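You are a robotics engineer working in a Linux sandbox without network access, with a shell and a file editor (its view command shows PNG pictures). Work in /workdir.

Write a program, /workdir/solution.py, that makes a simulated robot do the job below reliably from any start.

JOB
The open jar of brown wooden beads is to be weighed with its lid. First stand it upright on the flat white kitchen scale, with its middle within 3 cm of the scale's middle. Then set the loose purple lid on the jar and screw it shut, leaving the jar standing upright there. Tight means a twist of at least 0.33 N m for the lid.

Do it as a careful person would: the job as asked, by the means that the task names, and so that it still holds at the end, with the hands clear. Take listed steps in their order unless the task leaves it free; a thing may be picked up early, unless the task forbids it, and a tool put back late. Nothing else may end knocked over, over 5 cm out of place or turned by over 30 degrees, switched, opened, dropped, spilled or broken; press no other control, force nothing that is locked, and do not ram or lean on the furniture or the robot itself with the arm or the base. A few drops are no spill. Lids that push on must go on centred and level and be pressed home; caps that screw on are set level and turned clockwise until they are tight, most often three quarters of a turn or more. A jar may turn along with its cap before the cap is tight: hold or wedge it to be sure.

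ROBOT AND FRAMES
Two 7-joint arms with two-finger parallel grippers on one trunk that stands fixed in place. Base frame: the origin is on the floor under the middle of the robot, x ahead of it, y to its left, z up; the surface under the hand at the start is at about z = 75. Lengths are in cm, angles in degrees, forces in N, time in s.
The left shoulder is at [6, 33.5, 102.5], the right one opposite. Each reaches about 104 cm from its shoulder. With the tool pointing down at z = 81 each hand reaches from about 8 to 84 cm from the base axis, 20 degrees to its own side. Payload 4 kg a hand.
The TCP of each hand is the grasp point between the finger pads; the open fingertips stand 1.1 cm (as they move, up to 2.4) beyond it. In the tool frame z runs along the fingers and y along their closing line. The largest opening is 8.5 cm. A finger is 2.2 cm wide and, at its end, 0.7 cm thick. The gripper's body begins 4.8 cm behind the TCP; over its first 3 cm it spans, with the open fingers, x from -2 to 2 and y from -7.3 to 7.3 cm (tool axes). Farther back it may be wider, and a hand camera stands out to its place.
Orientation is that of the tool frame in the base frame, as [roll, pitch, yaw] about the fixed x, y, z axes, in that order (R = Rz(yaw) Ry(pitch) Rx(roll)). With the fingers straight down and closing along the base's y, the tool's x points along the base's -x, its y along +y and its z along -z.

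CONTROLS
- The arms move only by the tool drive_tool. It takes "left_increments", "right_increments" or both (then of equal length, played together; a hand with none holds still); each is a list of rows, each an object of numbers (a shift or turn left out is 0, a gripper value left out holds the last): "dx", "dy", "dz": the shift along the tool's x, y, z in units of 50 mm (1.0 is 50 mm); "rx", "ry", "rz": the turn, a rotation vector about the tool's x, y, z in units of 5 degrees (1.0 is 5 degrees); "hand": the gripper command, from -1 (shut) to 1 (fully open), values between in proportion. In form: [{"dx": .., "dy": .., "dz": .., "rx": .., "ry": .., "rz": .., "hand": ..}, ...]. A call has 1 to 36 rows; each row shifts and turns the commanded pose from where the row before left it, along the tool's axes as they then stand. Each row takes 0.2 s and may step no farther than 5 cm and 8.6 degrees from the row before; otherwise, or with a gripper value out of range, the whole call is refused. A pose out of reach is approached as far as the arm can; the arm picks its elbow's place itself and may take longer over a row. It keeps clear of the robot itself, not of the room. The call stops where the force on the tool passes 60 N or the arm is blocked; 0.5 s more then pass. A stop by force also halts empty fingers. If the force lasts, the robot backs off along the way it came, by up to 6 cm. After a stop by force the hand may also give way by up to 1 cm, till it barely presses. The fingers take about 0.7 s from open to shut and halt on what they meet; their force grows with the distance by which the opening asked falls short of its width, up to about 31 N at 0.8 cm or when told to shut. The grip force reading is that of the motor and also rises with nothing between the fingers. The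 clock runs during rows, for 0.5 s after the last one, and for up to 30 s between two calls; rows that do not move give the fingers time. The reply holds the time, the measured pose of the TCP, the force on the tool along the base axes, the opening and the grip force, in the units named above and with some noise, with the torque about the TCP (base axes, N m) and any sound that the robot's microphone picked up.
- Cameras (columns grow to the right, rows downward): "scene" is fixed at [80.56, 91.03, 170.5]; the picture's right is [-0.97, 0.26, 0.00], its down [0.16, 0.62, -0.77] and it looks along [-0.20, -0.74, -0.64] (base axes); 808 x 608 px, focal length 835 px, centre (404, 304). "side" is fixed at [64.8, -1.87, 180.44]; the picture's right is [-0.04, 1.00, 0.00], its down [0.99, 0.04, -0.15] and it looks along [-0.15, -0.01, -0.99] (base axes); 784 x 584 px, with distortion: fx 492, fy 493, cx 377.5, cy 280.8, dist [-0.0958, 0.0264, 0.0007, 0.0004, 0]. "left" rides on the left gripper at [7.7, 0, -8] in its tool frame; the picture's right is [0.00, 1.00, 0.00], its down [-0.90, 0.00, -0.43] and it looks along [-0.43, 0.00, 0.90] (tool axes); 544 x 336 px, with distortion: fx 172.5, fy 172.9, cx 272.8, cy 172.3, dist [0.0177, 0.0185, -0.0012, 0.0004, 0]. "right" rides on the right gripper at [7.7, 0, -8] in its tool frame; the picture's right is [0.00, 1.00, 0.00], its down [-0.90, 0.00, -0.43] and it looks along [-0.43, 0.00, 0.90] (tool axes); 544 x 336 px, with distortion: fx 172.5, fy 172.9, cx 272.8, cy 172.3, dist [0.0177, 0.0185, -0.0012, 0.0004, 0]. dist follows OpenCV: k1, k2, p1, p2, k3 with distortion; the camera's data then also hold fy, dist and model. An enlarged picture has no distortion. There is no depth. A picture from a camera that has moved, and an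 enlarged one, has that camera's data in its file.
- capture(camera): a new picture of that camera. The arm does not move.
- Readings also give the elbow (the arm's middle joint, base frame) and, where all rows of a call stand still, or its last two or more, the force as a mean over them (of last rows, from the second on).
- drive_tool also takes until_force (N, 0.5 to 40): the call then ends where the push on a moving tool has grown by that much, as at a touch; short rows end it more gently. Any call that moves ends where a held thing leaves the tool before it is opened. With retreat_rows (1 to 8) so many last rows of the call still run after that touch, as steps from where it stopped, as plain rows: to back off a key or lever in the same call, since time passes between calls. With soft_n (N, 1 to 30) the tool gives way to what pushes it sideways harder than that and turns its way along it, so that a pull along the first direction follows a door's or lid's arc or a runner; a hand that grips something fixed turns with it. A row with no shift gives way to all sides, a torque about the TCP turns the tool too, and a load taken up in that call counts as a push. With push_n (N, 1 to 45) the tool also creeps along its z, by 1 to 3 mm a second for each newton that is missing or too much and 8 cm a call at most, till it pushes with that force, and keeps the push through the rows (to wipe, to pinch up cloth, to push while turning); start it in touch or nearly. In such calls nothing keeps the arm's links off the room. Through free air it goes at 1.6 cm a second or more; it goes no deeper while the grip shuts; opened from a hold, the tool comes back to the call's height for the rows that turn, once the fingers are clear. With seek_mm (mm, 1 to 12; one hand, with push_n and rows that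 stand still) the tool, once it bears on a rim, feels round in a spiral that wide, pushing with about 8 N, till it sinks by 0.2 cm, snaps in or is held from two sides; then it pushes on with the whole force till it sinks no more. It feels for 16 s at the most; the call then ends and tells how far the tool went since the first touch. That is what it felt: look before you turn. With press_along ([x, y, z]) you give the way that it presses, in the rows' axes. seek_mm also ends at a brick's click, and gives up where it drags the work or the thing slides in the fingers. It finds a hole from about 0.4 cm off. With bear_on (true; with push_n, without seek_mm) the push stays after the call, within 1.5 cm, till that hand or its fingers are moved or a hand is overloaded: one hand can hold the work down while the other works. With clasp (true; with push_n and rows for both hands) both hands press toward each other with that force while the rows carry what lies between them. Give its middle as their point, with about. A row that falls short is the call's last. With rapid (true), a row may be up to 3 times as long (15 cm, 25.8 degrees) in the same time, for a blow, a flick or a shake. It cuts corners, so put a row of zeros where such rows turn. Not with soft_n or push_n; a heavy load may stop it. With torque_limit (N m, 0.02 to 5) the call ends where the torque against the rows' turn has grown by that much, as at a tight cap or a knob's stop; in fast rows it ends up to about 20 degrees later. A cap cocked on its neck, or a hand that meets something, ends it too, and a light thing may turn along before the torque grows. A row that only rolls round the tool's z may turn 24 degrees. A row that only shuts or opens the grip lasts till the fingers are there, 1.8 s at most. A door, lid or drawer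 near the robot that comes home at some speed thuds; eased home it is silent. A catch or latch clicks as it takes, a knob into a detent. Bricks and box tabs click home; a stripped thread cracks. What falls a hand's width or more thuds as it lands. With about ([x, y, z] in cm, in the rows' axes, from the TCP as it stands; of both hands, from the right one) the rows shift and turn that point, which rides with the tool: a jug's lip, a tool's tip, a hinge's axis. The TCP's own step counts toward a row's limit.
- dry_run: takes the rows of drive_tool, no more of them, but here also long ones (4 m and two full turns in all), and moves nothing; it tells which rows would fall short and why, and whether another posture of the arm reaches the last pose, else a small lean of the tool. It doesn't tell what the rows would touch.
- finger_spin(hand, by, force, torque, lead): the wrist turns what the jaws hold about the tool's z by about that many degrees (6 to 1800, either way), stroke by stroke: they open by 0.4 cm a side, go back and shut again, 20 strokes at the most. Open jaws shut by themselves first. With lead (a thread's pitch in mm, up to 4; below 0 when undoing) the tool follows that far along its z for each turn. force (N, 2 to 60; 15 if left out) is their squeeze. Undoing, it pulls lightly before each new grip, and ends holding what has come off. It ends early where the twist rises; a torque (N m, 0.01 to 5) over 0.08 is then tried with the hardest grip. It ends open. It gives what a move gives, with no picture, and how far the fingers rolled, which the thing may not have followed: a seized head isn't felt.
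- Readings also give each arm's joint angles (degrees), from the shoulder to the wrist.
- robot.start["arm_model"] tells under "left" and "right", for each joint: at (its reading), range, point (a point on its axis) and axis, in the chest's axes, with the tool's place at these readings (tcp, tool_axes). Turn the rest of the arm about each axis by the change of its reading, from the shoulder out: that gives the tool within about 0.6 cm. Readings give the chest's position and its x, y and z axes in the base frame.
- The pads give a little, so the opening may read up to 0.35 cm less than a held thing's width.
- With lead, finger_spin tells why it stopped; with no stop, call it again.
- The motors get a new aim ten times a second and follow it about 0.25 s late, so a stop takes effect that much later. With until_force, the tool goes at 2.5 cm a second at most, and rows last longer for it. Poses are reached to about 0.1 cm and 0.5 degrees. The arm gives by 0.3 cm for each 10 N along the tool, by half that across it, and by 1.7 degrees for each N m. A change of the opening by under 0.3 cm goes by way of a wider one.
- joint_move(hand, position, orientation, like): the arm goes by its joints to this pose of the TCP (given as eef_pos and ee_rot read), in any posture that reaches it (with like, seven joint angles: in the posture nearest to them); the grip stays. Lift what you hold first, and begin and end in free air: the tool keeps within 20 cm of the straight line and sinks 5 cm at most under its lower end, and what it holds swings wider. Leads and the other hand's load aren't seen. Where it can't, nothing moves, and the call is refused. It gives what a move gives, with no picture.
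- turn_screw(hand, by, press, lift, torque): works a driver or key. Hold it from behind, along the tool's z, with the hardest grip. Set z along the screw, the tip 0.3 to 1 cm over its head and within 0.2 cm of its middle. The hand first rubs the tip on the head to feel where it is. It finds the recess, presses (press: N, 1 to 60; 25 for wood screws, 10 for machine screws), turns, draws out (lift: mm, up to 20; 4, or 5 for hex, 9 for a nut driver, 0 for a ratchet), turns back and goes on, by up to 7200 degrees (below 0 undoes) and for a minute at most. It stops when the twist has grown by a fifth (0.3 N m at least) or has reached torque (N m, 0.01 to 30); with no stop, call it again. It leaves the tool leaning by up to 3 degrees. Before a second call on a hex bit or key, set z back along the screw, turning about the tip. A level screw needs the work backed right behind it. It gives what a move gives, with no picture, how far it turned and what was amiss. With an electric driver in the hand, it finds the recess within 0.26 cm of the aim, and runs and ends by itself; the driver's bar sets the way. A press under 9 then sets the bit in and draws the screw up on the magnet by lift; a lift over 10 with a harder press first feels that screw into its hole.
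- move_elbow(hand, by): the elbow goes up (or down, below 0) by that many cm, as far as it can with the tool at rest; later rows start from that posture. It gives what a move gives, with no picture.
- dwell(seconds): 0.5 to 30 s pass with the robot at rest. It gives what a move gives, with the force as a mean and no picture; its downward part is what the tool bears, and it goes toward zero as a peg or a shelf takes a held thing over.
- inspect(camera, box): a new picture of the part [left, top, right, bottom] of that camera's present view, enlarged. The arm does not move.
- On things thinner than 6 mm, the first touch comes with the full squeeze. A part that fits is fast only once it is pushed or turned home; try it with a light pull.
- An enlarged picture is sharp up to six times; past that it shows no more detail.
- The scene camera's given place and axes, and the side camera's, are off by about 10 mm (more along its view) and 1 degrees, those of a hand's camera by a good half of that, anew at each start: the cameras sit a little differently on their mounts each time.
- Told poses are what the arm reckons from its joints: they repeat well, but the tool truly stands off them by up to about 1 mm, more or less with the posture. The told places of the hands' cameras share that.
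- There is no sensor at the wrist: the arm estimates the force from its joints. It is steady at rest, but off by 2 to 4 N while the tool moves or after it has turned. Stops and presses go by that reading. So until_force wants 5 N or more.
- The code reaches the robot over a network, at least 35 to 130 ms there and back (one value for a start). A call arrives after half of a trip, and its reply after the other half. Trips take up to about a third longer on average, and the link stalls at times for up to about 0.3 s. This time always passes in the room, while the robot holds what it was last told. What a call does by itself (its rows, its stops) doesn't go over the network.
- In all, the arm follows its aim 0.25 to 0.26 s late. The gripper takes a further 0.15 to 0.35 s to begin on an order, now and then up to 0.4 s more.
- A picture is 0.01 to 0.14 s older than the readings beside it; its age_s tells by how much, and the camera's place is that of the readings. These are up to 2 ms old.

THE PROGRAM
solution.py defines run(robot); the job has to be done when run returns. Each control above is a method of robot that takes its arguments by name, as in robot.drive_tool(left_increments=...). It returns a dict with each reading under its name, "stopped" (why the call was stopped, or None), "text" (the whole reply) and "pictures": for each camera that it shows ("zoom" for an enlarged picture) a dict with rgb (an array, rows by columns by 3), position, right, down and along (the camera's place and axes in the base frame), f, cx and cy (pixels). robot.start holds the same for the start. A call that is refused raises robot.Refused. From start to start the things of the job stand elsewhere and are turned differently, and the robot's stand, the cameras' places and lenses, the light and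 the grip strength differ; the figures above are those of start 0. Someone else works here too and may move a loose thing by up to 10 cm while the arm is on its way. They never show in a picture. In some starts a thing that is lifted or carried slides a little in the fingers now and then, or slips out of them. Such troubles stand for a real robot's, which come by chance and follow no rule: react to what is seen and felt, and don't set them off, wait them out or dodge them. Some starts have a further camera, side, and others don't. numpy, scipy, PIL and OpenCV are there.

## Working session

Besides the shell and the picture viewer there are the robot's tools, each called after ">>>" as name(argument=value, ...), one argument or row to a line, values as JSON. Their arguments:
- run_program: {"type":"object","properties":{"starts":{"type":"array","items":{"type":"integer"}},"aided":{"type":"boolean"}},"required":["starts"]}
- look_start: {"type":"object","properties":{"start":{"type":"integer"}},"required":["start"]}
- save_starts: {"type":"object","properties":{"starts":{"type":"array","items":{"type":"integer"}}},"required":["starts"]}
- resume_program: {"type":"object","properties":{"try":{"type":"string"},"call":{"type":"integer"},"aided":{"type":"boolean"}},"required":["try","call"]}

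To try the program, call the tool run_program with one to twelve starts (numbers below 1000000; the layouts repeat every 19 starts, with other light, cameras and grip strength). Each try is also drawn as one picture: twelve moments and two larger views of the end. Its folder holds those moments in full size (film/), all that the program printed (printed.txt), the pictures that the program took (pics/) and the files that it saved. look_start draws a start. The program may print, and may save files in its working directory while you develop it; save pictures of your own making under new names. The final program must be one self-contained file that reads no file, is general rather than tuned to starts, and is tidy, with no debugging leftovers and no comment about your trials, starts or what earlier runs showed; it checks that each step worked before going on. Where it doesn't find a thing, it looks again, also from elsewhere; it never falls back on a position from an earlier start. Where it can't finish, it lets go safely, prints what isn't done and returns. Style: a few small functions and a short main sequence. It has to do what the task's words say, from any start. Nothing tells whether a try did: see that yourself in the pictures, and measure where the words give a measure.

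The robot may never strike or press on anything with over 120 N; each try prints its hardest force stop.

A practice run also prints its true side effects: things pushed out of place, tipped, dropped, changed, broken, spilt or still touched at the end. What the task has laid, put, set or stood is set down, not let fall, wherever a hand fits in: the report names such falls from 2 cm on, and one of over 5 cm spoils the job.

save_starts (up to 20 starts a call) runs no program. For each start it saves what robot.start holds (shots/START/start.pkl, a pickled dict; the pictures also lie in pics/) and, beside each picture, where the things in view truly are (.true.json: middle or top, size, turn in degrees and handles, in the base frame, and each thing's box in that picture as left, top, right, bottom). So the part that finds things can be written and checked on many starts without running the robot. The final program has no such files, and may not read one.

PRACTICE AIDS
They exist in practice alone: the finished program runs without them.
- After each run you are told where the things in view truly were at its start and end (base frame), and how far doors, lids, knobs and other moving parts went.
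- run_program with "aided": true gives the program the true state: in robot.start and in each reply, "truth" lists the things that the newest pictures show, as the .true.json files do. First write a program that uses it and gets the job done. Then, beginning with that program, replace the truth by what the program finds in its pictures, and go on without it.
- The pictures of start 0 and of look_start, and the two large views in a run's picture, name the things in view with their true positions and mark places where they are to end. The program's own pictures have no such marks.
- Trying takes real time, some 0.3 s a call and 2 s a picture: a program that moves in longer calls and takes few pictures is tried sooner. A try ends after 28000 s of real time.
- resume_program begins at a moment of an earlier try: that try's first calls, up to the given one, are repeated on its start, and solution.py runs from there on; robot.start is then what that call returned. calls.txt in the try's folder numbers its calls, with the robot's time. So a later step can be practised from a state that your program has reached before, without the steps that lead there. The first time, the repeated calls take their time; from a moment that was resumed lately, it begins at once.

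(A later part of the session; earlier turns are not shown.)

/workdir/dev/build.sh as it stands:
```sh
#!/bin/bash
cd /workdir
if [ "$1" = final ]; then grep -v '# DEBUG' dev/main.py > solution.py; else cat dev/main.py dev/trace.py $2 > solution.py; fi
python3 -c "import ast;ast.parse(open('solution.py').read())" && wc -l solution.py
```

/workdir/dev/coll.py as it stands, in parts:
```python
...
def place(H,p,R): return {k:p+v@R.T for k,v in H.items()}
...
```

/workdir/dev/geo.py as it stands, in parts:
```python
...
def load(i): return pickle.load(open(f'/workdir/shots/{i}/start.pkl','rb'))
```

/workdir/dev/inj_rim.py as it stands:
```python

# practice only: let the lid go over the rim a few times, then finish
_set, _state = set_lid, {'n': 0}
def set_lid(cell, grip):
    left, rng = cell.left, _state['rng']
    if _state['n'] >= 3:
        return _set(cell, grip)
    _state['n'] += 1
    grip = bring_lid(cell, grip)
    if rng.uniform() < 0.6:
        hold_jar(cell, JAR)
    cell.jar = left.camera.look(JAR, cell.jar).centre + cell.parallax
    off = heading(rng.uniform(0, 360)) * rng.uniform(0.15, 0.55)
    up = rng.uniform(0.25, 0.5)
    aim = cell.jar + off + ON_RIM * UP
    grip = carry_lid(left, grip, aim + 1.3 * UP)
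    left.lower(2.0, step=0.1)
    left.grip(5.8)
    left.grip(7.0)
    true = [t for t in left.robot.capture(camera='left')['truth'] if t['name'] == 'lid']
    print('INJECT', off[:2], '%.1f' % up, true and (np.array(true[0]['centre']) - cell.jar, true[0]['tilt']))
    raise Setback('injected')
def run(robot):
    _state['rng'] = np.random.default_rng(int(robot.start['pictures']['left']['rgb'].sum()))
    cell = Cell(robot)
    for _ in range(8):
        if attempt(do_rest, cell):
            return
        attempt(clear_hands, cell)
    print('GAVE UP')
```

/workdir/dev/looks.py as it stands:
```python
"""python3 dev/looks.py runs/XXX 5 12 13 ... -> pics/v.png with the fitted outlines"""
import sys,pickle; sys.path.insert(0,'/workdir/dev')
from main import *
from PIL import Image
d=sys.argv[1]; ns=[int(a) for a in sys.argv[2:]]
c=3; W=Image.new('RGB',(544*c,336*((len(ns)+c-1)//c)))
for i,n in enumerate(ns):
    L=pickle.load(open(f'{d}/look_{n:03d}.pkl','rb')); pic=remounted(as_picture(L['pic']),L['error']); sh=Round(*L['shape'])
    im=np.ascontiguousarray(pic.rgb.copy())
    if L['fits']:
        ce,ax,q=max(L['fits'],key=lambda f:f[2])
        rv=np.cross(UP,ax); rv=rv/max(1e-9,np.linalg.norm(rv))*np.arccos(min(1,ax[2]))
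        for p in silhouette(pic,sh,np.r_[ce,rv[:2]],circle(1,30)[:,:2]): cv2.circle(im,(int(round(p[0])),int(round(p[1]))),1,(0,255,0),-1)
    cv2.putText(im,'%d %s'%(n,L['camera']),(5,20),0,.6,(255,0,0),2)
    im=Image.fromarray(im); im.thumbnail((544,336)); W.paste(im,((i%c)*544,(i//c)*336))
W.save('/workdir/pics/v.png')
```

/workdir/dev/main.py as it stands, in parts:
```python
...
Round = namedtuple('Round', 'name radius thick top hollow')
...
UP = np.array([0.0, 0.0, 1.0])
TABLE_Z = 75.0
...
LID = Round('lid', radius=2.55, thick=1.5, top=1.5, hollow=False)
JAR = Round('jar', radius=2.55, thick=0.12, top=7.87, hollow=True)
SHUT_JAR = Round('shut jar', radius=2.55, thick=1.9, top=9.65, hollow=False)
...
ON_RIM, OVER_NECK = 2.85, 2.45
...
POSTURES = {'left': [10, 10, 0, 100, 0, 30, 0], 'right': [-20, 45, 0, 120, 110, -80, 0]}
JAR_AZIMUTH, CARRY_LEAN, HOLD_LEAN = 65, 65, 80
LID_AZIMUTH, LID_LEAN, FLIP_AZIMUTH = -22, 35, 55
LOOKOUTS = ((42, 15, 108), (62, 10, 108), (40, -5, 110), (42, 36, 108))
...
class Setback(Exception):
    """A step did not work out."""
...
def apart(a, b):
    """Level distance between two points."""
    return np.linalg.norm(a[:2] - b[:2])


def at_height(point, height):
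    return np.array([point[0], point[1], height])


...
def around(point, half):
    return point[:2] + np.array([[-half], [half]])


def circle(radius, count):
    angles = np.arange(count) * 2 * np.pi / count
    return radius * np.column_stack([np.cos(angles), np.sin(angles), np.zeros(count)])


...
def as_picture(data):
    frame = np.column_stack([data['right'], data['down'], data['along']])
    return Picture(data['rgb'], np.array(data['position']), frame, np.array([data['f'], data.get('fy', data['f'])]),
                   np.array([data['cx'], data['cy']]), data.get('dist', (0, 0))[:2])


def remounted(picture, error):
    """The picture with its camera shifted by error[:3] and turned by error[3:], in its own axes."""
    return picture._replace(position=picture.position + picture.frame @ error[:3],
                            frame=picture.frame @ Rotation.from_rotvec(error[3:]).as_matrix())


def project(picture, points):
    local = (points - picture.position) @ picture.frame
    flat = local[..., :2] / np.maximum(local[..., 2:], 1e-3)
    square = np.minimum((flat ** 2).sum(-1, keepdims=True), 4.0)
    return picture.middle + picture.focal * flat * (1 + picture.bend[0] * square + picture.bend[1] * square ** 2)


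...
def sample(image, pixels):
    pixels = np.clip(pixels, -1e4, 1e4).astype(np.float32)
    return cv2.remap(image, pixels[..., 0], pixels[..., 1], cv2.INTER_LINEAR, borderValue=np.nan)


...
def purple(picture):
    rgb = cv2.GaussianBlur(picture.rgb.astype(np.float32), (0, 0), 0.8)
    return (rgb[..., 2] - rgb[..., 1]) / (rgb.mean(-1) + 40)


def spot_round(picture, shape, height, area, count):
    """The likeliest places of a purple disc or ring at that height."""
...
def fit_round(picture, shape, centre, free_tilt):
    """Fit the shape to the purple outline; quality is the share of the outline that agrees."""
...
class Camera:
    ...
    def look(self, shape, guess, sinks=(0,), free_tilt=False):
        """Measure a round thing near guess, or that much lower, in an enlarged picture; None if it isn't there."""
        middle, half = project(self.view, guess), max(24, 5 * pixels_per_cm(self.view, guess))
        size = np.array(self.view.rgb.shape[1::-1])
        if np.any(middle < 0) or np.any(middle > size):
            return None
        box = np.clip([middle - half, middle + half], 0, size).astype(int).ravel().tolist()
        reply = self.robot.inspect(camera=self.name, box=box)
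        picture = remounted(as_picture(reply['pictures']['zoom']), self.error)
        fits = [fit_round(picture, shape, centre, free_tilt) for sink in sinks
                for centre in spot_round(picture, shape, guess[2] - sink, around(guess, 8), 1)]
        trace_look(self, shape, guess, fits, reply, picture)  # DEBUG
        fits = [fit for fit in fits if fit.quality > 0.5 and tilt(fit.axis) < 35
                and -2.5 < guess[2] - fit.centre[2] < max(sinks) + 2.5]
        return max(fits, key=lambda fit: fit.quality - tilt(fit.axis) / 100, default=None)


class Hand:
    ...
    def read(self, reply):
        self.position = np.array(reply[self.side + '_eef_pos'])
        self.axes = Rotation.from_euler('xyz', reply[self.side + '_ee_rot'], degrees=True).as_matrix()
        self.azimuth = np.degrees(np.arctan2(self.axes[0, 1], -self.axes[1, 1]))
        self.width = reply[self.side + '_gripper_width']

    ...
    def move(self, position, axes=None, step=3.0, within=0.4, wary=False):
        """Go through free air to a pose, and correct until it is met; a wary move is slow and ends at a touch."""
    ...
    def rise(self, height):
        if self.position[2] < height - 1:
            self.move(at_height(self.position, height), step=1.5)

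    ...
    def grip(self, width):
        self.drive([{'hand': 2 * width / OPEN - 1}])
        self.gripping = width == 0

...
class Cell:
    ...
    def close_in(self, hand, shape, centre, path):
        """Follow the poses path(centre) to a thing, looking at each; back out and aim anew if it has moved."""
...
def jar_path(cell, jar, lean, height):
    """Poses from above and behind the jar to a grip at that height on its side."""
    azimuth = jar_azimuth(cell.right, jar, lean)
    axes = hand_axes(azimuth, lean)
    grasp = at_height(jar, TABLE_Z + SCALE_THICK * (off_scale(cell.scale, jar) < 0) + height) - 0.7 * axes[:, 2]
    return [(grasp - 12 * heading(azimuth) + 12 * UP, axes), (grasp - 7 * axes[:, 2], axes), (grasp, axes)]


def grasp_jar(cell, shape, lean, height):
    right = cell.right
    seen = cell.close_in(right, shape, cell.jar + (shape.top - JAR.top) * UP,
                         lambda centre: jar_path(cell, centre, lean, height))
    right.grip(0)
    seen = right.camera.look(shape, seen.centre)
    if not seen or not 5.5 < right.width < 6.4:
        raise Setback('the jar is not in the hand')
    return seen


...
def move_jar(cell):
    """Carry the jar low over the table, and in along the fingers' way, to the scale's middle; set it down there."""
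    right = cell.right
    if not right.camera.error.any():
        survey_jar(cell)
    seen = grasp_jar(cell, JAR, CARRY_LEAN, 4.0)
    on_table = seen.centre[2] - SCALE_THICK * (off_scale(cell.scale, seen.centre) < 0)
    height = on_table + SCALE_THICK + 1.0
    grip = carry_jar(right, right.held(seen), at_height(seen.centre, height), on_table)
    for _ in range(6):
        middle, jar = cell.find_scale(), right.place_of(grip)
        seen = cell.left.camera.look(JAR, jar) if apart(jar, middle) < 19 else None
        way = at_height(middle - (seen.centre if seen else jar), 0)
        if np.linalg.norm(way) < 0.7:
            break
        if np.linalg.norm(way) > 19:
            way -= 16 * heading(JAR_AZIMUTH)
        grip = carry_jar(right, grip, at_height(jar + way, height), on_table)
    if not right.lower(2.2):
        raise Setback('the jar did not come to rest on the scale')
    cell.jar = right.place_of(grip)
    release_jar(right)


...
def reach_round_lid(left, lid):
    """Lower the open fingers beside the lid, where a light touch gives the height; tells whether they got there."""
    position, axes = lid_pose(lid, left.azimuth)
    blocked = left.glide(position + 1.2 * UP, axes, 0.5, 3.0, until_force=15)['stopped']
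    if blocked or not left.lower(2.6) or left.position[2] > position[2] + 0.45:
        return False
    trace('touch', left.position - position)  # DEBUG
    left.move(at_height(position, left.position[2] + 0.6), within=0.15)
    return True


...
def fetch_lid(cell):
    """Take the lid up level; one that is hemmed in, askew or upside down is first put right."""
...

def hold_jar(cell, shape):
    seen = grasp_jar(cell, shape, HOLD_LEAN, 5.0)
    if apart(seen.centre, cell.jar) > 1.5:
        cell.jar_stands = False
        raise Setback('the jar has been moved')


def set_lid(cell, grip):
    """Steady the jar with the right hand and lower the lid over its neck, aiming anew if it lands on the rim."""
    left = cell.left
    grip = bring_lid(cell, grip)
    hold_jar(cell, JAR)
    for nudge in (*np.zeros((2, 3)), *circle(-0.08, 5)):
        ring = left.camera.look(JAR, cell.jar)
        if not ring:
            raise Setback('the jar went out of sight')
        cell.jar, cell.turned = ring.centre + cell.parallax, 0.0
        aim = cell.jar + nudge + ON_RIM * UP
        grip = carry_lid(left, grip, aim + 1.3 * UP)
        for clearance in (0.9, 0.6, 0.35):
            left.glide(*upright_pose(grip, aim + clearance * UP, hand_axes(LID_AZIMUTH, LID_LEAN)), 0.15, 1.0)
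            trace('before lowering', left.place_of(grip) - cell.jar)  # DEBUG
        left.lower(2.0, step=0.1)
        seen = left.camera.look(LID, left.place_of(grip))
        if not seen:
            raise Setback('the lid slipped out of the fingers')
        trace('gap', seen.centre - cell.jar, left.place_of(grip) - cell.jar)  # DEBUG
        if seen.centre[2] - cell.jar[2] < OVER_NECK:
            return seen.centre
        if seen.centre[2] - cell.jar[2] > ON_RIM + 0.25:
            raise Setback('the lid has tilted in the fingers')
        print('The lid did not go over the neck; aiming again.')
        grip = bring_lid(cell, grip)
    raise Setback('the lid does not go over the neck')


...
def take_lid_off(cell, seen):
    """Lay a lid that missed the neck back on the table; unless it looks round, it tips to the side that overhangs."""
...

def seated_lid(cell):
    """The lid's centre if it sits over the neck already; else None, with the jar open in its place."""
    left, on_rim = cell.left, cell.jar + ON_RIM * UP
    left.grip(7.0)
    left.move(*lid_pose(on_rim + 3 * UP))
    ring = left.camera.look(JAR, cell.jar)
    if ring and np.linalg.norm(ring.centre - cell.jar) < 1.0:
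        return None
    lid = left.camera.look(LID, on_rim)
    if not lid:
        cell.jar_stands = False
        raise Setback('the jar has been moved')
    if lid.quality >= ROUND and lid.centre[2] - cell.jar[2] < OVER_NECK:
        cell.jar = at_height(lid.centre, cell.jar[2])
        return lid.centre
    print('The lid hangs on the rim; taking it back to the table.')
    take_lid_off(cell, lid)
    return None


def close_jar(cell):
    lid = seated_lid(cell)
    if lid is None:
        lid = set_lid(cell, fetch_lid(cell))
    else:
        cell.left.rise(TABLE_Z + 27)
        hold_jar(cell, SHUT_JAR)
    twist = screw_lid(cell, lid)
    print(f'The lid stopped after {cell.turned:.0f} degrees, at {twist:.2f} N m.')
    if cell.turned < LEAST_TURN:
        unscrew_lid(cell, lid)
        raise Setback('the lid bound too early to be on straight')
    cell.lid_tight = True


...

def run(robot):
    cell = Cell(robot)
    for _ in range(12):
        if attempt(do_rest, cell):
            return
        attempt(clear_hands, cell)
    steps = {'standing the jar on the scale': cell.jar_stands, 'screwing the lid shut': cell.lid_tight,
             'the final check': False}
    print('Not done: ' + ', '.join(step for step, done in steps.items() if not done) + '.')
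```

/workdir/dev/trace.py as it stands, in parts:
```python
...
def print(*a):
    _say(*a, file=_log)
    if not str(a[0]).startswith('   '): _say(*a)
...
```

```bash
cd /workdir; grep -A26 'INJECT' runs/027_start58/trace.txt | grep -E 'look|^[A-Z]' | cut -c1-170;  grep -A22 'INJECT' runs/027_start54/trace.txt | grep -E 'look|^[A-Z]' | cut -c1-170; grep -B12 -m2 'left the tool' runs/027_start57/trace.txt | grep -v '^      t.* r ' | cut -c1-170 | head -30
```

```text
INJECT [-0.01  0.18] 0.3 (array([-0.07, -0.02,  1.34]), 0)
Setback: injected.
    look47 left jar guess [83.77 15.62 84.66] ->  TRUE [83.7  15.6  84.67] tilt 0
    look48 left lid guess [83.77 15.62 87.51] -> [83.79 15.58 86.6 ] q1.00 tilt 0.0 TRUE [83.7 15.6 86.7] tilt 0
    look49 right shut jar guess [83.79 15.58 86.44] -> [83.62 15.19 87.08] q0.68 tilt 0.0 TRUE [83.7  15.6  86.45] tilt 0
    look50 right shut jar guess [83.62 15.19 87.08] -> [83.64 15.41 86.76] q0.52 tilt 0.0 TRUE [83.7  15.6  86.45] tilt 0
    look51 right shut jar guess [83.64 15.41 86.76] -> [83.62 15.54 86.8 ] q0.50 tilt 0.0 TRUE [83.7  15.6  86.45] tilt 0
The shut jar is not where it was; looking again.
    look52 right shut jar guess [84.75 17.5  85.55] -> [83.6  15.19 87.08] q0.66 tilt 0.0 TRUE [83.7  15.6  86.45] tilt 0
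    look53 right shut jar guess [76.   22.   85.55] -> [75.43 25.33 82.28] q0.28 tilt 0.0 TRUE [83.7  15.6  86.45] tilt 0
    look54 right shut jar guess [95.5   1.25 85.55] -> [101.79   2.28  79.79] q0.37 tilt 0.0 TRUE [83.7  15.6  86.45] tilt 0
    look55 left shut jar guess [83.75 15.75 85.55] -> [83.78 15.55 86.55] q1.00 tilt 0.0 TRUE [83.7  15.6  86.45] tilt 0
    look56 right shut jar guess [83.78 15.55 86.55] -> [83.63 15.21 87.08] q0.69 tilt 0.0 TRUE [83.7  15.6  86.45] tilt 0
INJECT [-0.01 -0.22] 0.4 (array([-0.12, -0.01,  1.39]), 0)
Setback: injected.
    look48 left jar guess [78.22 16.21 84.61] ->  TRUE [78.1  16.1  84.67] tilt 0
    look49 left lid guess [78.22 16.21 87.46] -> [78.25 16.22 86.55] q1.00 tilt 0.0 TRUE [78.1 16.1 86.7] tilt 0
    look50 right shut jar guess [78.25 16.22 86.39] -> [77.99 15.9  86.92] q0.71 tilt 0.0 TRUE [78.1  16.1  86.45] tilt 0
    look51 right shut jar guess [77.99 15.9  86.92] -> [77.97 16.02 86.67] q0.68 tilt 0.0 TRUE [78.1  16.1  86.45] tilt 0
    look52 right shut jar guess [77.97 16.02 86.67] -> [78.33 16.76 86.57] q0.56 tilt 0.0 TRUE [78.1  16.1  86.45] tilt 0
    look53 right shut jar guess [78.33 16.76 86.57] -> [78.29 16.89 86.57] q0.52 tilt 0.0 TRUE [78.1  16.2  86.45] tilt 0
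      t152 l [83.52  6.19 95.98] az -21.6 lean 35.0 w 7.07 0.0 F [0.8, -0.6, 1.3] q [12, 54, -18, 49, 18, 44, -6]  
      t153 l [83.47  6.04 91.59] az -22.1 lean 35.0 w 7.07 0.1 F [0.8, 0.5, 1.8] q [12, 56, -17, 53, 19, 38, -6]  
    look48 left jar guess [84.    5.82 84.63] ->  TRUE [84.    5.7  84.67] tilt 0
    look49 left lid guess [84.    5.82 87.48] -> [84.15  6.15 86.82] q0.78 tilt 0.0 TRUE [84.1  6.1 86. ] tilt 21
The lid hangs on the rim; taking it back to the table.
      t155 l [84.59  8.48 90.55] az -22.1 lean 41.5 w 7.07 0.1 F [1.3, 0.7, 1.2] q [-5, 65, -37, 46, 5, 43, 8]  
      t157 l [83.96  7.33 87.89] az -22.1 lean 41.5 w 7.07 0.0 F [1.5, -0.3, 0.1] q [-4, 66, -37, 50, 5, 39, 8]  
      t159 l [84.    7.25 87.99] az -22.4 lean 41.9 w 5.07 32.4 F [-0.8, -0.5, 2.4] q [-4, 66, -37, 50, 5, 39, 8]  
      t161 l [84.62  8.48 90.52] az -22.2 lean 41.7 w 5.07 32.5 F [-0.4, -1.2, -1.4] q [-5, 65, -37, 46, 4, 43, 8]  
      t162 l [84.07  7.32 91.87] az -22.0 lean 34.8 w 5.07 32.2 F [-0.4, 0.5, 0.0] q [10, 56, -18, 51, 18, 39, -4]  
      t164 l [84.05  7.39 93.38] az -22.0 lean 34.7 w 5.07 32.6 F [-0.9, -1.9, -0.6] q [10, 56, -18, 50, 17, 41, -4]  
      t176 l [56.98 -0.12 93.31] az -22.0 lean 34.8 w 5.07 32.4 F [2.6, 0.9, 0.7] q [39, 28, 3, 103, 25, 16, -37]  
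      t181 l [56.9  -0.06 82.71] az -22.0 lean 34.7 w 0.0 26.4 F [-1.4, 0.5, -0.6] q [48, 40, 16, 109, 25, -2, -42] stopped in row 5 (left hand): the held thing left the 
Setback: the left hand did not get to its place: stopped in row 5 (left hand): the held thing left the tool; the commanded pose is now the measured one.
```

```bash
cd /workdir; cat > dev/t_cap.py <<'EOF'
import sys,pickle; sys.path.insert(0,'/workdir/dev')
from main import *
np.set_printoptions(precision=2,suppress=True,linewidth=150)
for d,ns in (('027_start58',(49,50,51)),('027_start54',(50,51,52,53)),('023_start56',(108,109,110,111))):
  for n in ns:
    L=pickle.load(open(f'runs/{d}/look_{n:03d}.pkl','rb')); pic=remounted(as_picture(L['pic']),L['error'])
    out=[]
    for gap in (1.78,1.95,2.08,2.2):
        sh=Round('c',2.55,gap+0.12,JAR.top+gap,False)
        g=L['true'].copy(); g[2]=84.67+gap
        c=spot_round(pic,sh,g[2],around(g,8),1)[0]
        s=fit_round(pic,sh,c,False); out.append('%s q%.2f'%(s.centre-g,s.quality))
    print(d,n,*out)
EOF
python3 dev/t_cap.py; python3 dev/looks.py runs/027_start58 49 50 51
```

```text
027_start58 49 [-0.08 -0.41  0.64] q0.68 [ 0.03 -0.14  0.29] q1.00 [0.12 0.04 0.04] q1.00 [ 0.21  0.24 -0.22] q1.00
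027_start58 50 [-0.06 -0.19  0.31] q0.52 [-0.05 -0.12  0.27] q0.57 [0.01 0.   0.17] q0.59 [0.08 0.17 0.04] q0.59
027_start58 51 [-0.08 -0.06  0.35] q0.50 [-0.06 -0.    0.27] q0.50 [-0.04  0.06  0.17] q0.49 [-0.01  0.13  0.05] q0.49
027_start54 50 [-0.1  -0.19  0.46] q0.70 [-0.01  0.04  0.14] q0.97 [ 0.07  0.22 -0.11] q1.00 [ 0.15  0.41 -0.37] q1.00
027_start54 51 [-0.13 -0.08  0.22] q0.68 [-0.08  0.04  0.12] q0.81 [-0.02  0.18 -0.  ] q0.91 [ 0.05  0.35 -0.14] q0.90
027_start54 52 [-0.06 -0.    0.29] q0.60 [-0.03  0.08  0.12] q0.91 [ 0.4   0.98 -0.32] q0.51 [ 0.43  1.08 -0.46] q0.39
027_start54 53 [-0.09  0.02  0.28] q0.56 [-0.07  0.11  0.11] q0.90 [ 0.35  1.04 -0.33] q0.49 [ 0.37  0.71 -0.44] q0.37
023_start56 108 [-0.11 -0.32  0.65] q0.69 [ 0.01 -0.07  0.31] q0.97 [0.11 0.15 0.03] q1.00 [ 0.22  0.37 -0.25] q1.00
023_start56 109 [-0.04  0.01  0.22] q0.68 [-0.05 -0.    0.23] q0.76 [0.02 0.14 0.12] q0.91 [ 0.11  0.36 -0.04] q0.89
023_start56 110 [-0.05 -0.02  0.48] q0.67 [-0.02  0.05  0.29] q0.86 [0.02 0.14 0.14] q1.00 [ 0.07  0.23 -0.01] q1.00
023_start56 111 [-0.14 -0.09  0.43] q0.50 [-0.1  -0.    0.28] q0.87 [-0.07  0.09  0.13] q0.94 [-0.02  0.19 -0.01] q0.93
```

View /workdir/pics/v.png

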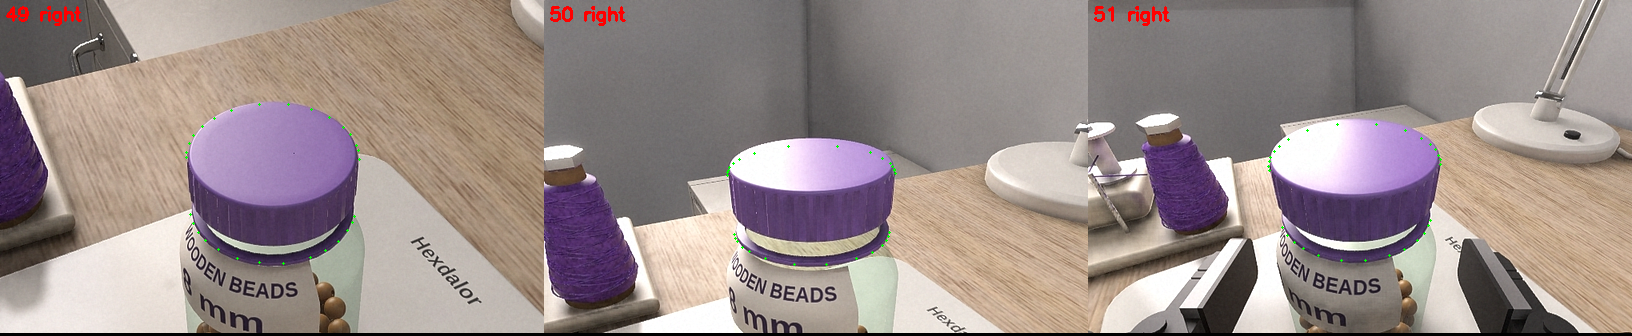

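```bash
cd /workdir; cat > dev/t_glare.py <<'EOF'
import sys,pickle,glob,collections; sys.path.insert(0,'/workdir/dev')
from main import *
np.set_printoptions(precision=2,suppress=True,linewidth=150)
res=collections.defaultdict(list)
for f in sorted(glob.glob('runs/0[12][0-9]_*/look_*.pkl')):
    try: L=pickle.load(open(f,'rb'))
    except Exception: continue
    if L.get('true') is None or not L['fits'] or L['shape'][0] not in ('lid','shut jar') or L['camera']!='left': continue
    ce,ax,q=max(L['fits'],key=lambda f:f[2])
    if np.linalg.norm(ce-L['true'])>1.0: continue
    pic=remounted(as_picture(L['pic']),L['error'])
    t=sample(purple(pic),project(pic,ce+circle(0.9,12)[None]))
    res[f.split('/')[1].split('start')[1]].append((float(np.nanmin(t)),float(np.nanmedian(t)),q,f))
rows=sorted((min(v) for v in res.values()))
print(len(rows))
for r in rows[:14]: print('%.2f %.2f q%.2f %s'%r)
print(np.percentile([r[0] for r in rows],[25,50,75]))
EOF
python3 dev/t_glare.py
```

```text
39
-0.01 0.47 q0.38 runs/017_start15/look_056.pkl
0.04 0.06 q0.51 runs/022_start53/look_042.pkl
0.10 0.14 q0.73 runs/026_start56/look_191.pkl
0.23 0.35 q0.38 runs/024_start55/look_134.pkl
0.26 0.31 q0.93 runs/018_start6/look_046.pkl
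0.26 0.40 q0.29 runs/026_start58/look_105.pkl
0.28 0.33 q0.99 runs/021_start17/look_060.pkl
0.28 0.32 q1.00 runs/021_start7/look_035.pkl
0.29 0.31 q0.94 runs/017_start1/look_057.pkl
0.29 0.33 q1.00 runs/021_start2/look_048.pkl
0.30 0.32 q1.00 runs/015_start45/look_058.pkl
0.30 0.33 q1.00 runs/020_start5/look_051.pkl
0.30 0.34 q0.93 runs/021_start14/look_046.pkl
0.31 0.34 q1.00 runs/015_start39/look_048.pkl
[0.29 0.32 0.34]
```

```bash
cd /workdir; python3 dev/looks.py runs/022_start53 42; cp pics/v.png pics/v1.png;  python3 dev/looks.py runs/026_start56 191; python3 -c "
from PIL import Image
W=Image.new('RGB',(1088,336))
for i,f in enumerate(['v1','v']): W.paste(Image.open(f'pics/{f}.png').crop((0,0,544,336)),(544*i,0))
W.save('pics/v3.png')"; grep -B4 -A8 'look42 ' runs/022_start53/trace.txt | cut -c1-170
```

```text
      t104 l [54.09 -8.47 90.4 ] az -21.9 lean 35.1 w 7.06 0.0 F [-2.6, 3.9, 1.0] q [60, 35, 18, 99, 15, 16, -39]  
    look40 left lid guess [54.56 -8.61 75.23] ->  TRUE [58.   0.  76.5] tilt 0
The lid is not where it was; looking again.
    look41 left lid guess [76.5  19.75 77.4 ] -> [78.03 22.41 75.77] q0.50 tilt 0.0 TRUE [58.   0.  76.5] tilt 0
    look42 left lid guess [58.5  0.  77.4] -> [58.04  0.24 75.88] q0.51 tilt 0.0 TRUE [58.   0.  76.5] tilt 0
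    look43 left lid guess [ 48.75 -16.25  77.4 ] -> [ 47.78 -17.64  71.45] q0.07 tilt 0.0 TRUE [58.   0.  76.5] tilt 0
    look44 right lid guess [76.25 21.25 77.4 ] -> [76.42 24.05 74.68] q0.53 tilt 0.0 TRUE [58.   0.  76.5] tilt 0
    look45 right lid guess [76.5 25.5 77.4] -> [77.   31.57 72.69] q0.33 tilt 0.0 TRUE [58.   0.  76.5] tilt 0
    look46 right lid guess [103.25  -7.5   77.4 ] -> [102.82  -7.44  78.43] q0.24 tilt 0.0 TRUE [58.   0.  76.5] tilt 0
    look47 side lid guess [57.  -0.5 77.4] -> [56.48 -0.19 75.55] q0.92 tilt 0.0 TRUE [58.   0.  76.5] tilt 0
      t108 l [55.96  0.   90.62] az -22.0 lean 35.1 w 7.06 0.1 F [-3.2, 2.6, 2.1] q [47, 30, 13, 107, 16, 10, -31]  
    look48 left lid guess [56.48 -0.19 75.55] -> [57.96  0.06 76.22] q0.88 tilt 0.0 TRUE [58.   0.  76.5] tilt 0
      t112 l [57.41  0.28 83.21] az -21.9 lean 35.0 w 7.06 0.0 F [-0.7, 0.4, 0.4] q [47, 40, 15, 108, 15, -1, -32]  
```

View /workdir/pics/v3.png

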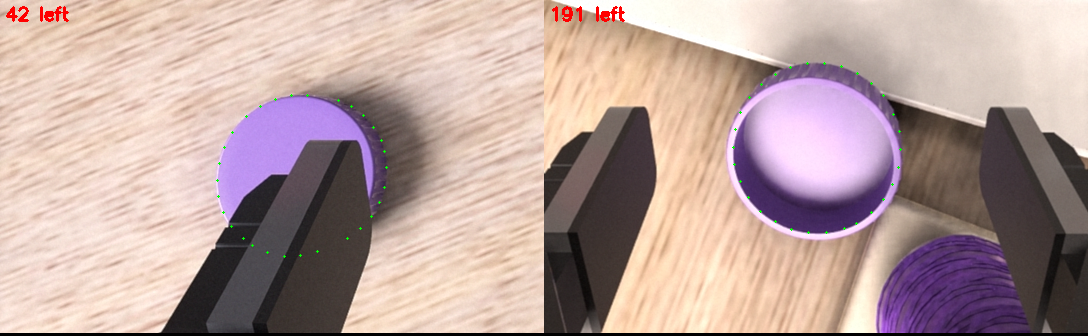

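```bash
cd /workdir; python3 - <<'EOF'
s=open('dev/main.py').read()
def rep(a,b):
    global s
    assert s.count(a)==1,(s.count(a),a)
    s=s.replace(a,b)
rep('''def grasp_jar(cell, shape, lean, height):
    right = cell.right
    seen = cell.close_in(right, shape, cell.jar + (shape.top - JAR.top) * UP,
                         lambda centre: jar_path(cell, centre, lean, height))
    right.grip(0)
    seen = right.camera.look(shape, seen.centre)
    if not seen or not 5.5 < right.width < 6.4:
        raise Setback('the jar is not in the hand')
    return seen
''','''def shut_on_jar(right, camera, shape, centre):
    """Shut the right hand on the jar, and see where its ring or lid then is."""
    right.grip(0)
    seen = camera.look(shape, centre)
    if not seen or not 5.5 < right.width < 6.4:
        raise Setback('the jar is not in the hand')
    return seen


def grasp_jar(cell, lean, height):
    right = cell.right
    seen = cell.close_in(right, JAR, cell.jar, lambda centre: jar_path(cell, centre, lean, height))
    return shut_on_jar(right, right.camera, JAR, seen.centre)
''')
rep("grasp_jar(cell, JAR, CARRY_LEAN, 4.0)","grasp_jar(cell, CARRY_LEAN, CARRY_HEIGHT)")
rep("JAR_AZIMUTH, CARRY_LEAN, HOLD_LEAN = 65, 65, 80\n","JAR_AZIMUTH, CARRY_LEAN, CARRY_HEIGHT, HOLD_LEAN, HOLD_HEIGHT = 65, 65, 4.0, 80, 5.0\n")
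rep('''def hold_jar(cell, shape):
    seen = grasp_jar(cell, shape, HOLD_LEAN, 5.0)
    if apart(seen.centre, cell.jar) > 1.5:
        cell.jar_stands = False
        raise Setback('the jar has been moved')
''','''def hold_open_jar(cell):
    if apart(grasp_jar(cell, HOLD_LEAN, HOLD_HEIGHT).centre, cell.jar) > 1.5:
        cell.jar_stands = False
        raise Setback('the jar has been moved')


def hold_capped_jar(cell):
    """Steady the jar where the left camera has seen its lid; gives the lid's centre."""
    for pose in jar_path(cell, cell.jar, HOLD_LEAN, HOLD_HEIGHT):
        cell.right.move(*pose, wary=True)
    lid = shut_on_jar(cell.right, cell.left.camera, LID, cell.jar + OVER_NECK * UP).centre
    cell.jar = at_height(lid, cell.jar[2])
    return lid
''')
rep("    hold_jar(cell, JAR)\n","    hold_open_jar(cell)\n")
rep('''def seated_lid(cell):
    """The lid's centre if it sits over the neck already; else None, with the jar open in its place."""
''','''def lid_is_seated(cell):
    """Whether the lid sits over the neck already; if not, the jar is left open in its place."""
''')
rep('''< 1.0:
        return None
''','''< 1.0:
        return False
''')
rep('''        return lid.centre
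    print('The lid hangs''','''        return True
    print('The lid hangs''')
rep('''    take_lid_off(cell, lid)
    return None
''','''    take_lid_off(cell, lid)
    return False
''')
rep('''    lid = seated_lid(cell)
    if lid is None:
        lid = set_lid(cell, fetch_lid(cell))
    else:
        cell.left.rise(TABLE_Z + 27)
        hold_jar(cell, SHUT_JAR)
''','''    lid = hold_capped_jar(cell) if lid_is_seated(cell) else set_lid(cell, fetch_lid(cell))
''')
open('dev/main.py','w').write(s)
s=open('dev/inj_rim.py').read()
s=s.replace("hold_jar(cell, JAR)","hold_open_jar(cell)").replace("rng.uniform(0.15, 0.55)","rng.uniform(0.0, 0.2)")
s=s.replace("def run(robot):","""_screw = screw_lid
def screw_lid(cell, lid):
    global LEAST_TURN
    LEAST_TURN = 180 if _state.get('screwed') else 400
    _state['screwed'] = True
    return _screw(cell, lid)
def run(robot):""")
open('dev/inj_rim2.py','w').write(s)
EOF
dev/build.sh debug dev/inj_rim2.py
```

```text
930 solution.py
```

>>> run_program(
  starts=[58,59,60],
  aided=true,
)

```text
start 58: the program ran to its end; ended at 532 s after 373 calls; force stops 0; side effects: none; picture: runs/028_start58/film.png
truly, at the start (base frame, cm): bead jar middle [60.5, -21.2, 79.6], turned -60.0 degrees; kitchen scale middle [83.0, 16.0, 75.9], turned -86.0 degrees; left bead box latch middle [71.4, -29.2, 75.6], turned to 70.0 degrees (shut 0.0, open 70.0); right bead box latch middle [67.2, -38.4, 75.6], turned to 70.0 degrees (shut 0.0, open 70.0); lid middle [58.0, 10.0, 75.7], turned -90.0 degrees; bead box lid middle [75.7, -36.7, 76.1], turned to 184.0 degrees (shut 0.0, open 184.0); index card middle [73.0, -5.0, 75.1], turned -85.0 degrees; winder crank middle [60.3, 34.5, 80.2], turned to 0.0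 degrees (shut 0.0, open 360.0)
truly, at the end (base frame, cm): bead jar middle [83.6, 15.6, 81.4], turned -71.0 degrees; kitchen scale middle [83.0, 16.0, 75.9], turned -86.0 degrees; index card middle [73.0, -5.0, 75.1], turned -85.0 degrees; kitchen scale tare button middle [74.8, 9.9, 76.9], slid to -0.0 (shut 0.0, open 0.2); lid middle [83.6, 15.6, 85.7], turned 22.0 degrees; rubber stamp middle [88.0, -8.0, 78.9], turned -82.0 degrees; winder crank middle [60.3, 34.5, 80.2], turned to 0.0 degrees (shut 0.0, open 360.0); winder spool middle [70.4, 34.5, 80.7], turned to 0.0 degrees (shut 0.0, open 360.0); glue pot switch middle [99.4, 0.0, 77.0], turned to 12.0 degrees (shut 12.0, open -12.0); left bead box latch middle [71.4, -29.2, 75.6], turned to 70.0 degrees (shut 0.0, open 70.0); glue pot middle [106.0, 0.0, 77.8], turned -90.0 degrees; bead box lid middle [75.7, -36.7, 76.1], turned to 184.0 degrees (shut 0.0, open 184.0); ink pad middle [110.0, -21.0, 75.8], turned -90.0 degrees; right bead box latch middle [67.2, -38.4, 75.6], turned to 70.0 degrees (shut 0.0, open 70.0); elastic cord hank middle [95.2, -37.1, 75.5], turned -90.0 degrees
truly, parts that move: left bead box latch turns from 0 (shut) to 70 (open) degrees: 70 at the start, 70 to 70 on the way, 70 at the end; right bead box latch turns from 0 (shut) to 70 (open) degrees: 70 at the start, 70 to 70 on the way, 70 at the end; bead box lid turns from 0 (shut) to 184 (open) degrees: 184 at the start, 184 to 184 on the way, 184 at the end; winder crank turns from 0 (shut) to 360 (open) degrees: 0 at the start, 0 to 0 on the way, 0 at the end; winder spool turns from 0 (shut) to 360 (open) degrees: 0 at the start, 0 to 0 on the way, 0 at the end; kitchen scale tare button slides from 0 (shut) to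 2 (open) mm: -0 at the start, -0 to -0 on the way, -0 at the end; glue pot switch turns from 12 (shut) to -12 (open) degrees: 12 at the start, 12 to 12 on the way, 12 at the end; desk lamp switch slides from 0 (shut) to 2 (open) mm: -0 at the start, -0 to -0 on the way, -0 at the end
Setback: the jar slid down onto the table.
The jar stands 0.3 cm from the middle of the scale.
INJECT [-0.    0.01] 0.3 (array([-0.09, -0.02,  1.35]), 0)
Setback: injected.
The lid stopped after 286 degrees, at 0.70 N m.
Setback: the lid bound too early to be on straight.
The lid stopped after 257 degrees, at 0.82 N m.
Done: the shut jar stands 0.8 cm from the middle of the scale.

start 59: the program ran to its end; ended at 507 s after 354 calls; force stops 0; side effects: none; picture: runs/028_start59/film.png
truly, at the start (base frame, cm): bead jar middle [55.6, -28.4, 79.6], turned 152.0 degrees; kitchen scale middle [70.6, 9.4, 75.9], turned 167.0 degrees; lid middle [53.0, 5.0, 75.7], turned -90.0 degrees; kitchen scale tare button middle [67.1, 19.0, 76.9], slid to -0.0 (shut 0.0, open 0.2); winder crank middle [55.3, 29.5, 80.2], turned to 0.0 degrees (shut 0.0, open 360.0); winder spool middle [65.4, 29.5, 80.7], turned to 0.0 degrees (shut 0.0, open 360.0); index card middle [68.0, -10.0, 75.1], turned -85.0 degrees; right bead box latch middle [62.2, -43.4, 75.6], turned to 70.0 degrees (shut 0.0, open 70.0); rubber stamp middle [83.0, -13.0, 78.9], turned -82.0 degrees; left bead box latch middle [66.4, -34.2, 75.6], turned to 70.0 degrees (shut 0.0, open 70.0)
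truly, at the end (base frame, cm): bead jar middle [71.3, 9.4, 81.4], turned 139.0 degrees; kitchen scale middle [70.6, 9.4, 75.9], turned 167.0 degrees; index card middle [68.0, -10.0, 75.1], turned -85.0 degrees; lid middle [71.3, 9.4, 85.7], turned 51.0 degrees; rubber stamp middle [83.0, -13.0, 78.9], turned -82.0 degrees; winder crank middle [55.3, 29.5, 80.2], turned to 0.0 degrees (shut 0.0, open 360.0); winder spool middle [65.4, 29.5, 80.7], turned to 0.0 degrees (shut 0.0, open 360.0); kitchen scale tare button middle [67.1, 19.0, 76.9], slid to -0.0 (shut 0.0, open 0.2); left bead box latch middle [66.4, -34.2, 75.6], turned to 70.0 degrees (shut 0.0, open 70.0); glue pot switch middle [94.4, -5.0, 77.0], turned to 12.0 degrees (shut 12.0, open -12.0); bead box lid middle [70.7, -41.7, 76.1], turned to 184.0 degrees (shut 0.0, open 184.0); right bead box latch middle [62.2, -43.4, 75.6], turned to 70.0 degrees (shut 0.0, open 70.0); glue pot middle [101.0, -5.0, 77.8], turned -90.0 degrees
truly, parts that move: kitchen scale tare button slides from 0 (shut) to 2 (open) mm: -0 at the start, -0 to -0 on the way, -0 at the end; winder crank turns from 0 (shut) to 360 (open) degrees: 0 at the start, 0 to 0 on the way, 0 at the end; winder spool turns from 0 (shut) to 360 (open) degrees: 0 at the start, 0 to 0 on the way, 0 at the end; right bead box latch turns from 0 (shut) to 70 (open) degrees: 70 at the start, 70 to 70 on the way, 70 at the end; left bead box latch turns from 0 (shut) to 70 (open) degrees: 70 at the start, 70 to 70 on the way, 70 at the end; bead box lid turns from 0 (shut) to 184 (open) degrees: 184 at the start, 184 to 184 on the way, 184 at the end; glue pot switch turns from 12 (shut) to -12 (open) degrees: 12 at the start, 12 to 12 on the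 way, 12 at the end; desk lamp switch slides from 0 (shut) to 2 (open) mm: -0 at the start, -0 to -0 on the way, -0 at the end
Setback: the jar slid down onto the table.
The jar stands 0.7 cm from the middle of the scale.
INJECT [-0.08 -0.06] 0.4 (array([-0.16,  0.1 ,  1.46]), 0)
Setback: injected.
The lid stopped after 270 degrees, at 0.70 N m.
Setback: the lid bound too early to be on straight.
The lid stopped after 222 degrees, at 0.71 N m.
Done: the shut jar stands 0.8 cm from the middle of the scale.

start 60: the program ran to its end; ended at 567 s after 388 calls; force stops 0; side effects: none; picture: runs/028_start60/film.png
truly, at the start (base frame, cm): bead jar middle [52.8, -38.4, 79.6], turned 43.0 degrees; kitchen scale middle [73.0, 6.0, 75.9], turned -86.0 degrees; lid middle [48.0, 0.0, 75.7], turned -90.0 degrees; right bead box latch middle [57.2, -48.4, 75.6], turned to 70.0 degrees (shut 0.0, open 70.0); bead box lid middle [65.7, -46.7, 76.1], turned to 184.0 degrees (shut 0.0, open 184.0); left bead box latch middle [61.4, -39.2, 75.6], turned to 70.0 degrees (shut 0.0, open 70.0); winder crank middle [50.3, 24.5, 80.2], turned to 0.0 degrees (shut 0.0, open 360.0); kitchen scale tare button middle [64.8, -0.1, 76.9], slid to -0.0 (shut 0.0, open 0.2); index card middle [63.0, -15.0, 75.1], turned -85.0 degrees; winder spool middle [60.4, 24.5, 80.7], turned to 0.0 degrees (shut 0.0, open 360.0); bead box middle [78.2, -52.4, 76.0], turned -115.0 degrees; felt offcut middle [72.1, -73.6, 75.8], its own corners [[70.6, -70.4, 75.7], [70.4, -76.6, 75.7], [74.3, -76.8, 75.8], [73.9, -70.8, 75.8]], 100% lying open; felt offcut middle [72.9, -72.2, 75.4], its own corners [[69.0, -68.8, 75.3], [68.8, -78.8, 75.3], [76.2, -79.0, 75.5], [76.1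, -64.8, 75.5]], 100% lying open; felt offcut middle [74.0, -72.3, 75.3], its own corners [[67.0, -63.9, 75.1], [69.6, -81.4, 75.1], [81.3, -79.8, 75.4], [77.4, -62.7, 75.3]], 100% lying open; sheer ribbon middle [80.7, -61.8, 76.9], its own corners [[73.4, -61.9, 76.6], [73.4, -62.6, 76.6], [87.6, -61.9, 76.2], [85.8, -61.0, 76.6]], 100% lying open; felt offcut middle [73.5, -74.3, 75.6], its own corners [[70.7, -70.9, 75.6], [71.2, -78.2, 75.5], [76.1, -78.0, 75.7], [75.0, -70.7, 75.7]], 100% lying open
truly, at the end (base frame, cm): bead jar middle [74.0, 6.2, 81.4], turned 49.0 degrees; kitchen scale middle [73.0, 6.0, 75.9], turned -86.0 degrees; index card middle [63.0, -15.0, 75.1], turned -85.0 degrees; kitchen scale tare button middle [64.8, -0.1, 76.9], slid to -0.0 (shut 0.0, open 0.2); lid middle [74.0, 6.2, 85.7], turned 49.0 degrees; rubber stamp middle [78.0, -18.0, 78.9], turned -82.0 degrees; winder crank middle [50.3, 24.5, 80.2], turned to 0.0 degrees (shut 0.0, open 360.0); winder spool middle [60.4, 24.5, 80.7], turned to 0.0 degrees (shut 0.0, open 360.0); glue pot switch middle [89.4, -10.0, 77.0], turned to 12.0 degrees (shut 12.0, open -12.0); left bead box latch middle [61.4, -39.2, 75.6], turned to 70.0 degrees (shut 0.0, open 70.0); glue pot middle [96.0, -10.0, 77.8], turned -90.0 degrees; bead box lid middle [65.7, -46.7, 76.1], turned to 184.0 degrees (shut 0.0, open 184.0); ink pad middle [100.0, -31.0, 75.8], turned -90.0 degrees; right bead box latch middle [57.2, -48.4, 75.6], turned to 70.0 degrees (shut 0.0, open 70.0); elastic cord hank middle [85.2, -47.1, 75.5], turned -90.0 degrees
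truly, parts that move: right bead box latch turns from 0 (shut) to 70 (open) degrees: 70 at the start, 70 to 70 on the way, 70 at the end; bead box lid turns from 0 (shut) to 184 (open) degrees: 184 at the start, 184 to 184 on the way, 184 at the end; left bead box latch turns from 0 (shut) to 70 (open) degrees: 70 at the start, 70 to 70 on the way, 70 at the end; winder crank turns from 0 (shut) to 360 (open) degrees: 0 at the start, 0 to 0 on the way, 0 at the end; kitchen scale tare button slides from 0 (shut) to 2 (open) mm: -0 at the start, -0 to -0 on the way, -0 at the end; winder spool turns from 0 (shut) to 360 (open) degrees: 0 at the start, 0 to 0 on the way, 0 at the end; glue pot switch turns from 12 (shut) to -12 (open) degrees: 12 at the start, 12 to 12 on the way, 12 at the end; desk lamp switch slides from 0 (shut) to 2 (open) mm: -0 at the start, -0 to -0 on the way, -0 at the end
The jar stands 0.3 cm from the middle of the scale.
INJECT [-0.14  0.07] 0.3 (array([-0.37,  0.37,  1.74]), 19)
Setback: injected.
The lid hangs on the rim; taking it back to the table.
INJECT [ 0.01 -0.02] 0.4 (array([-0.17, -0.  ,  1.47]), 0)
Setback: injected.
The lid stopped after 273 degrees, at 0.82 N m.
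Setback: the lid bound too early to be on straight.
The lid stopped after 228 degrees, at 0.71 N m.
Done: the shut jar stands 0.8 cm from the middle of the scale.
```

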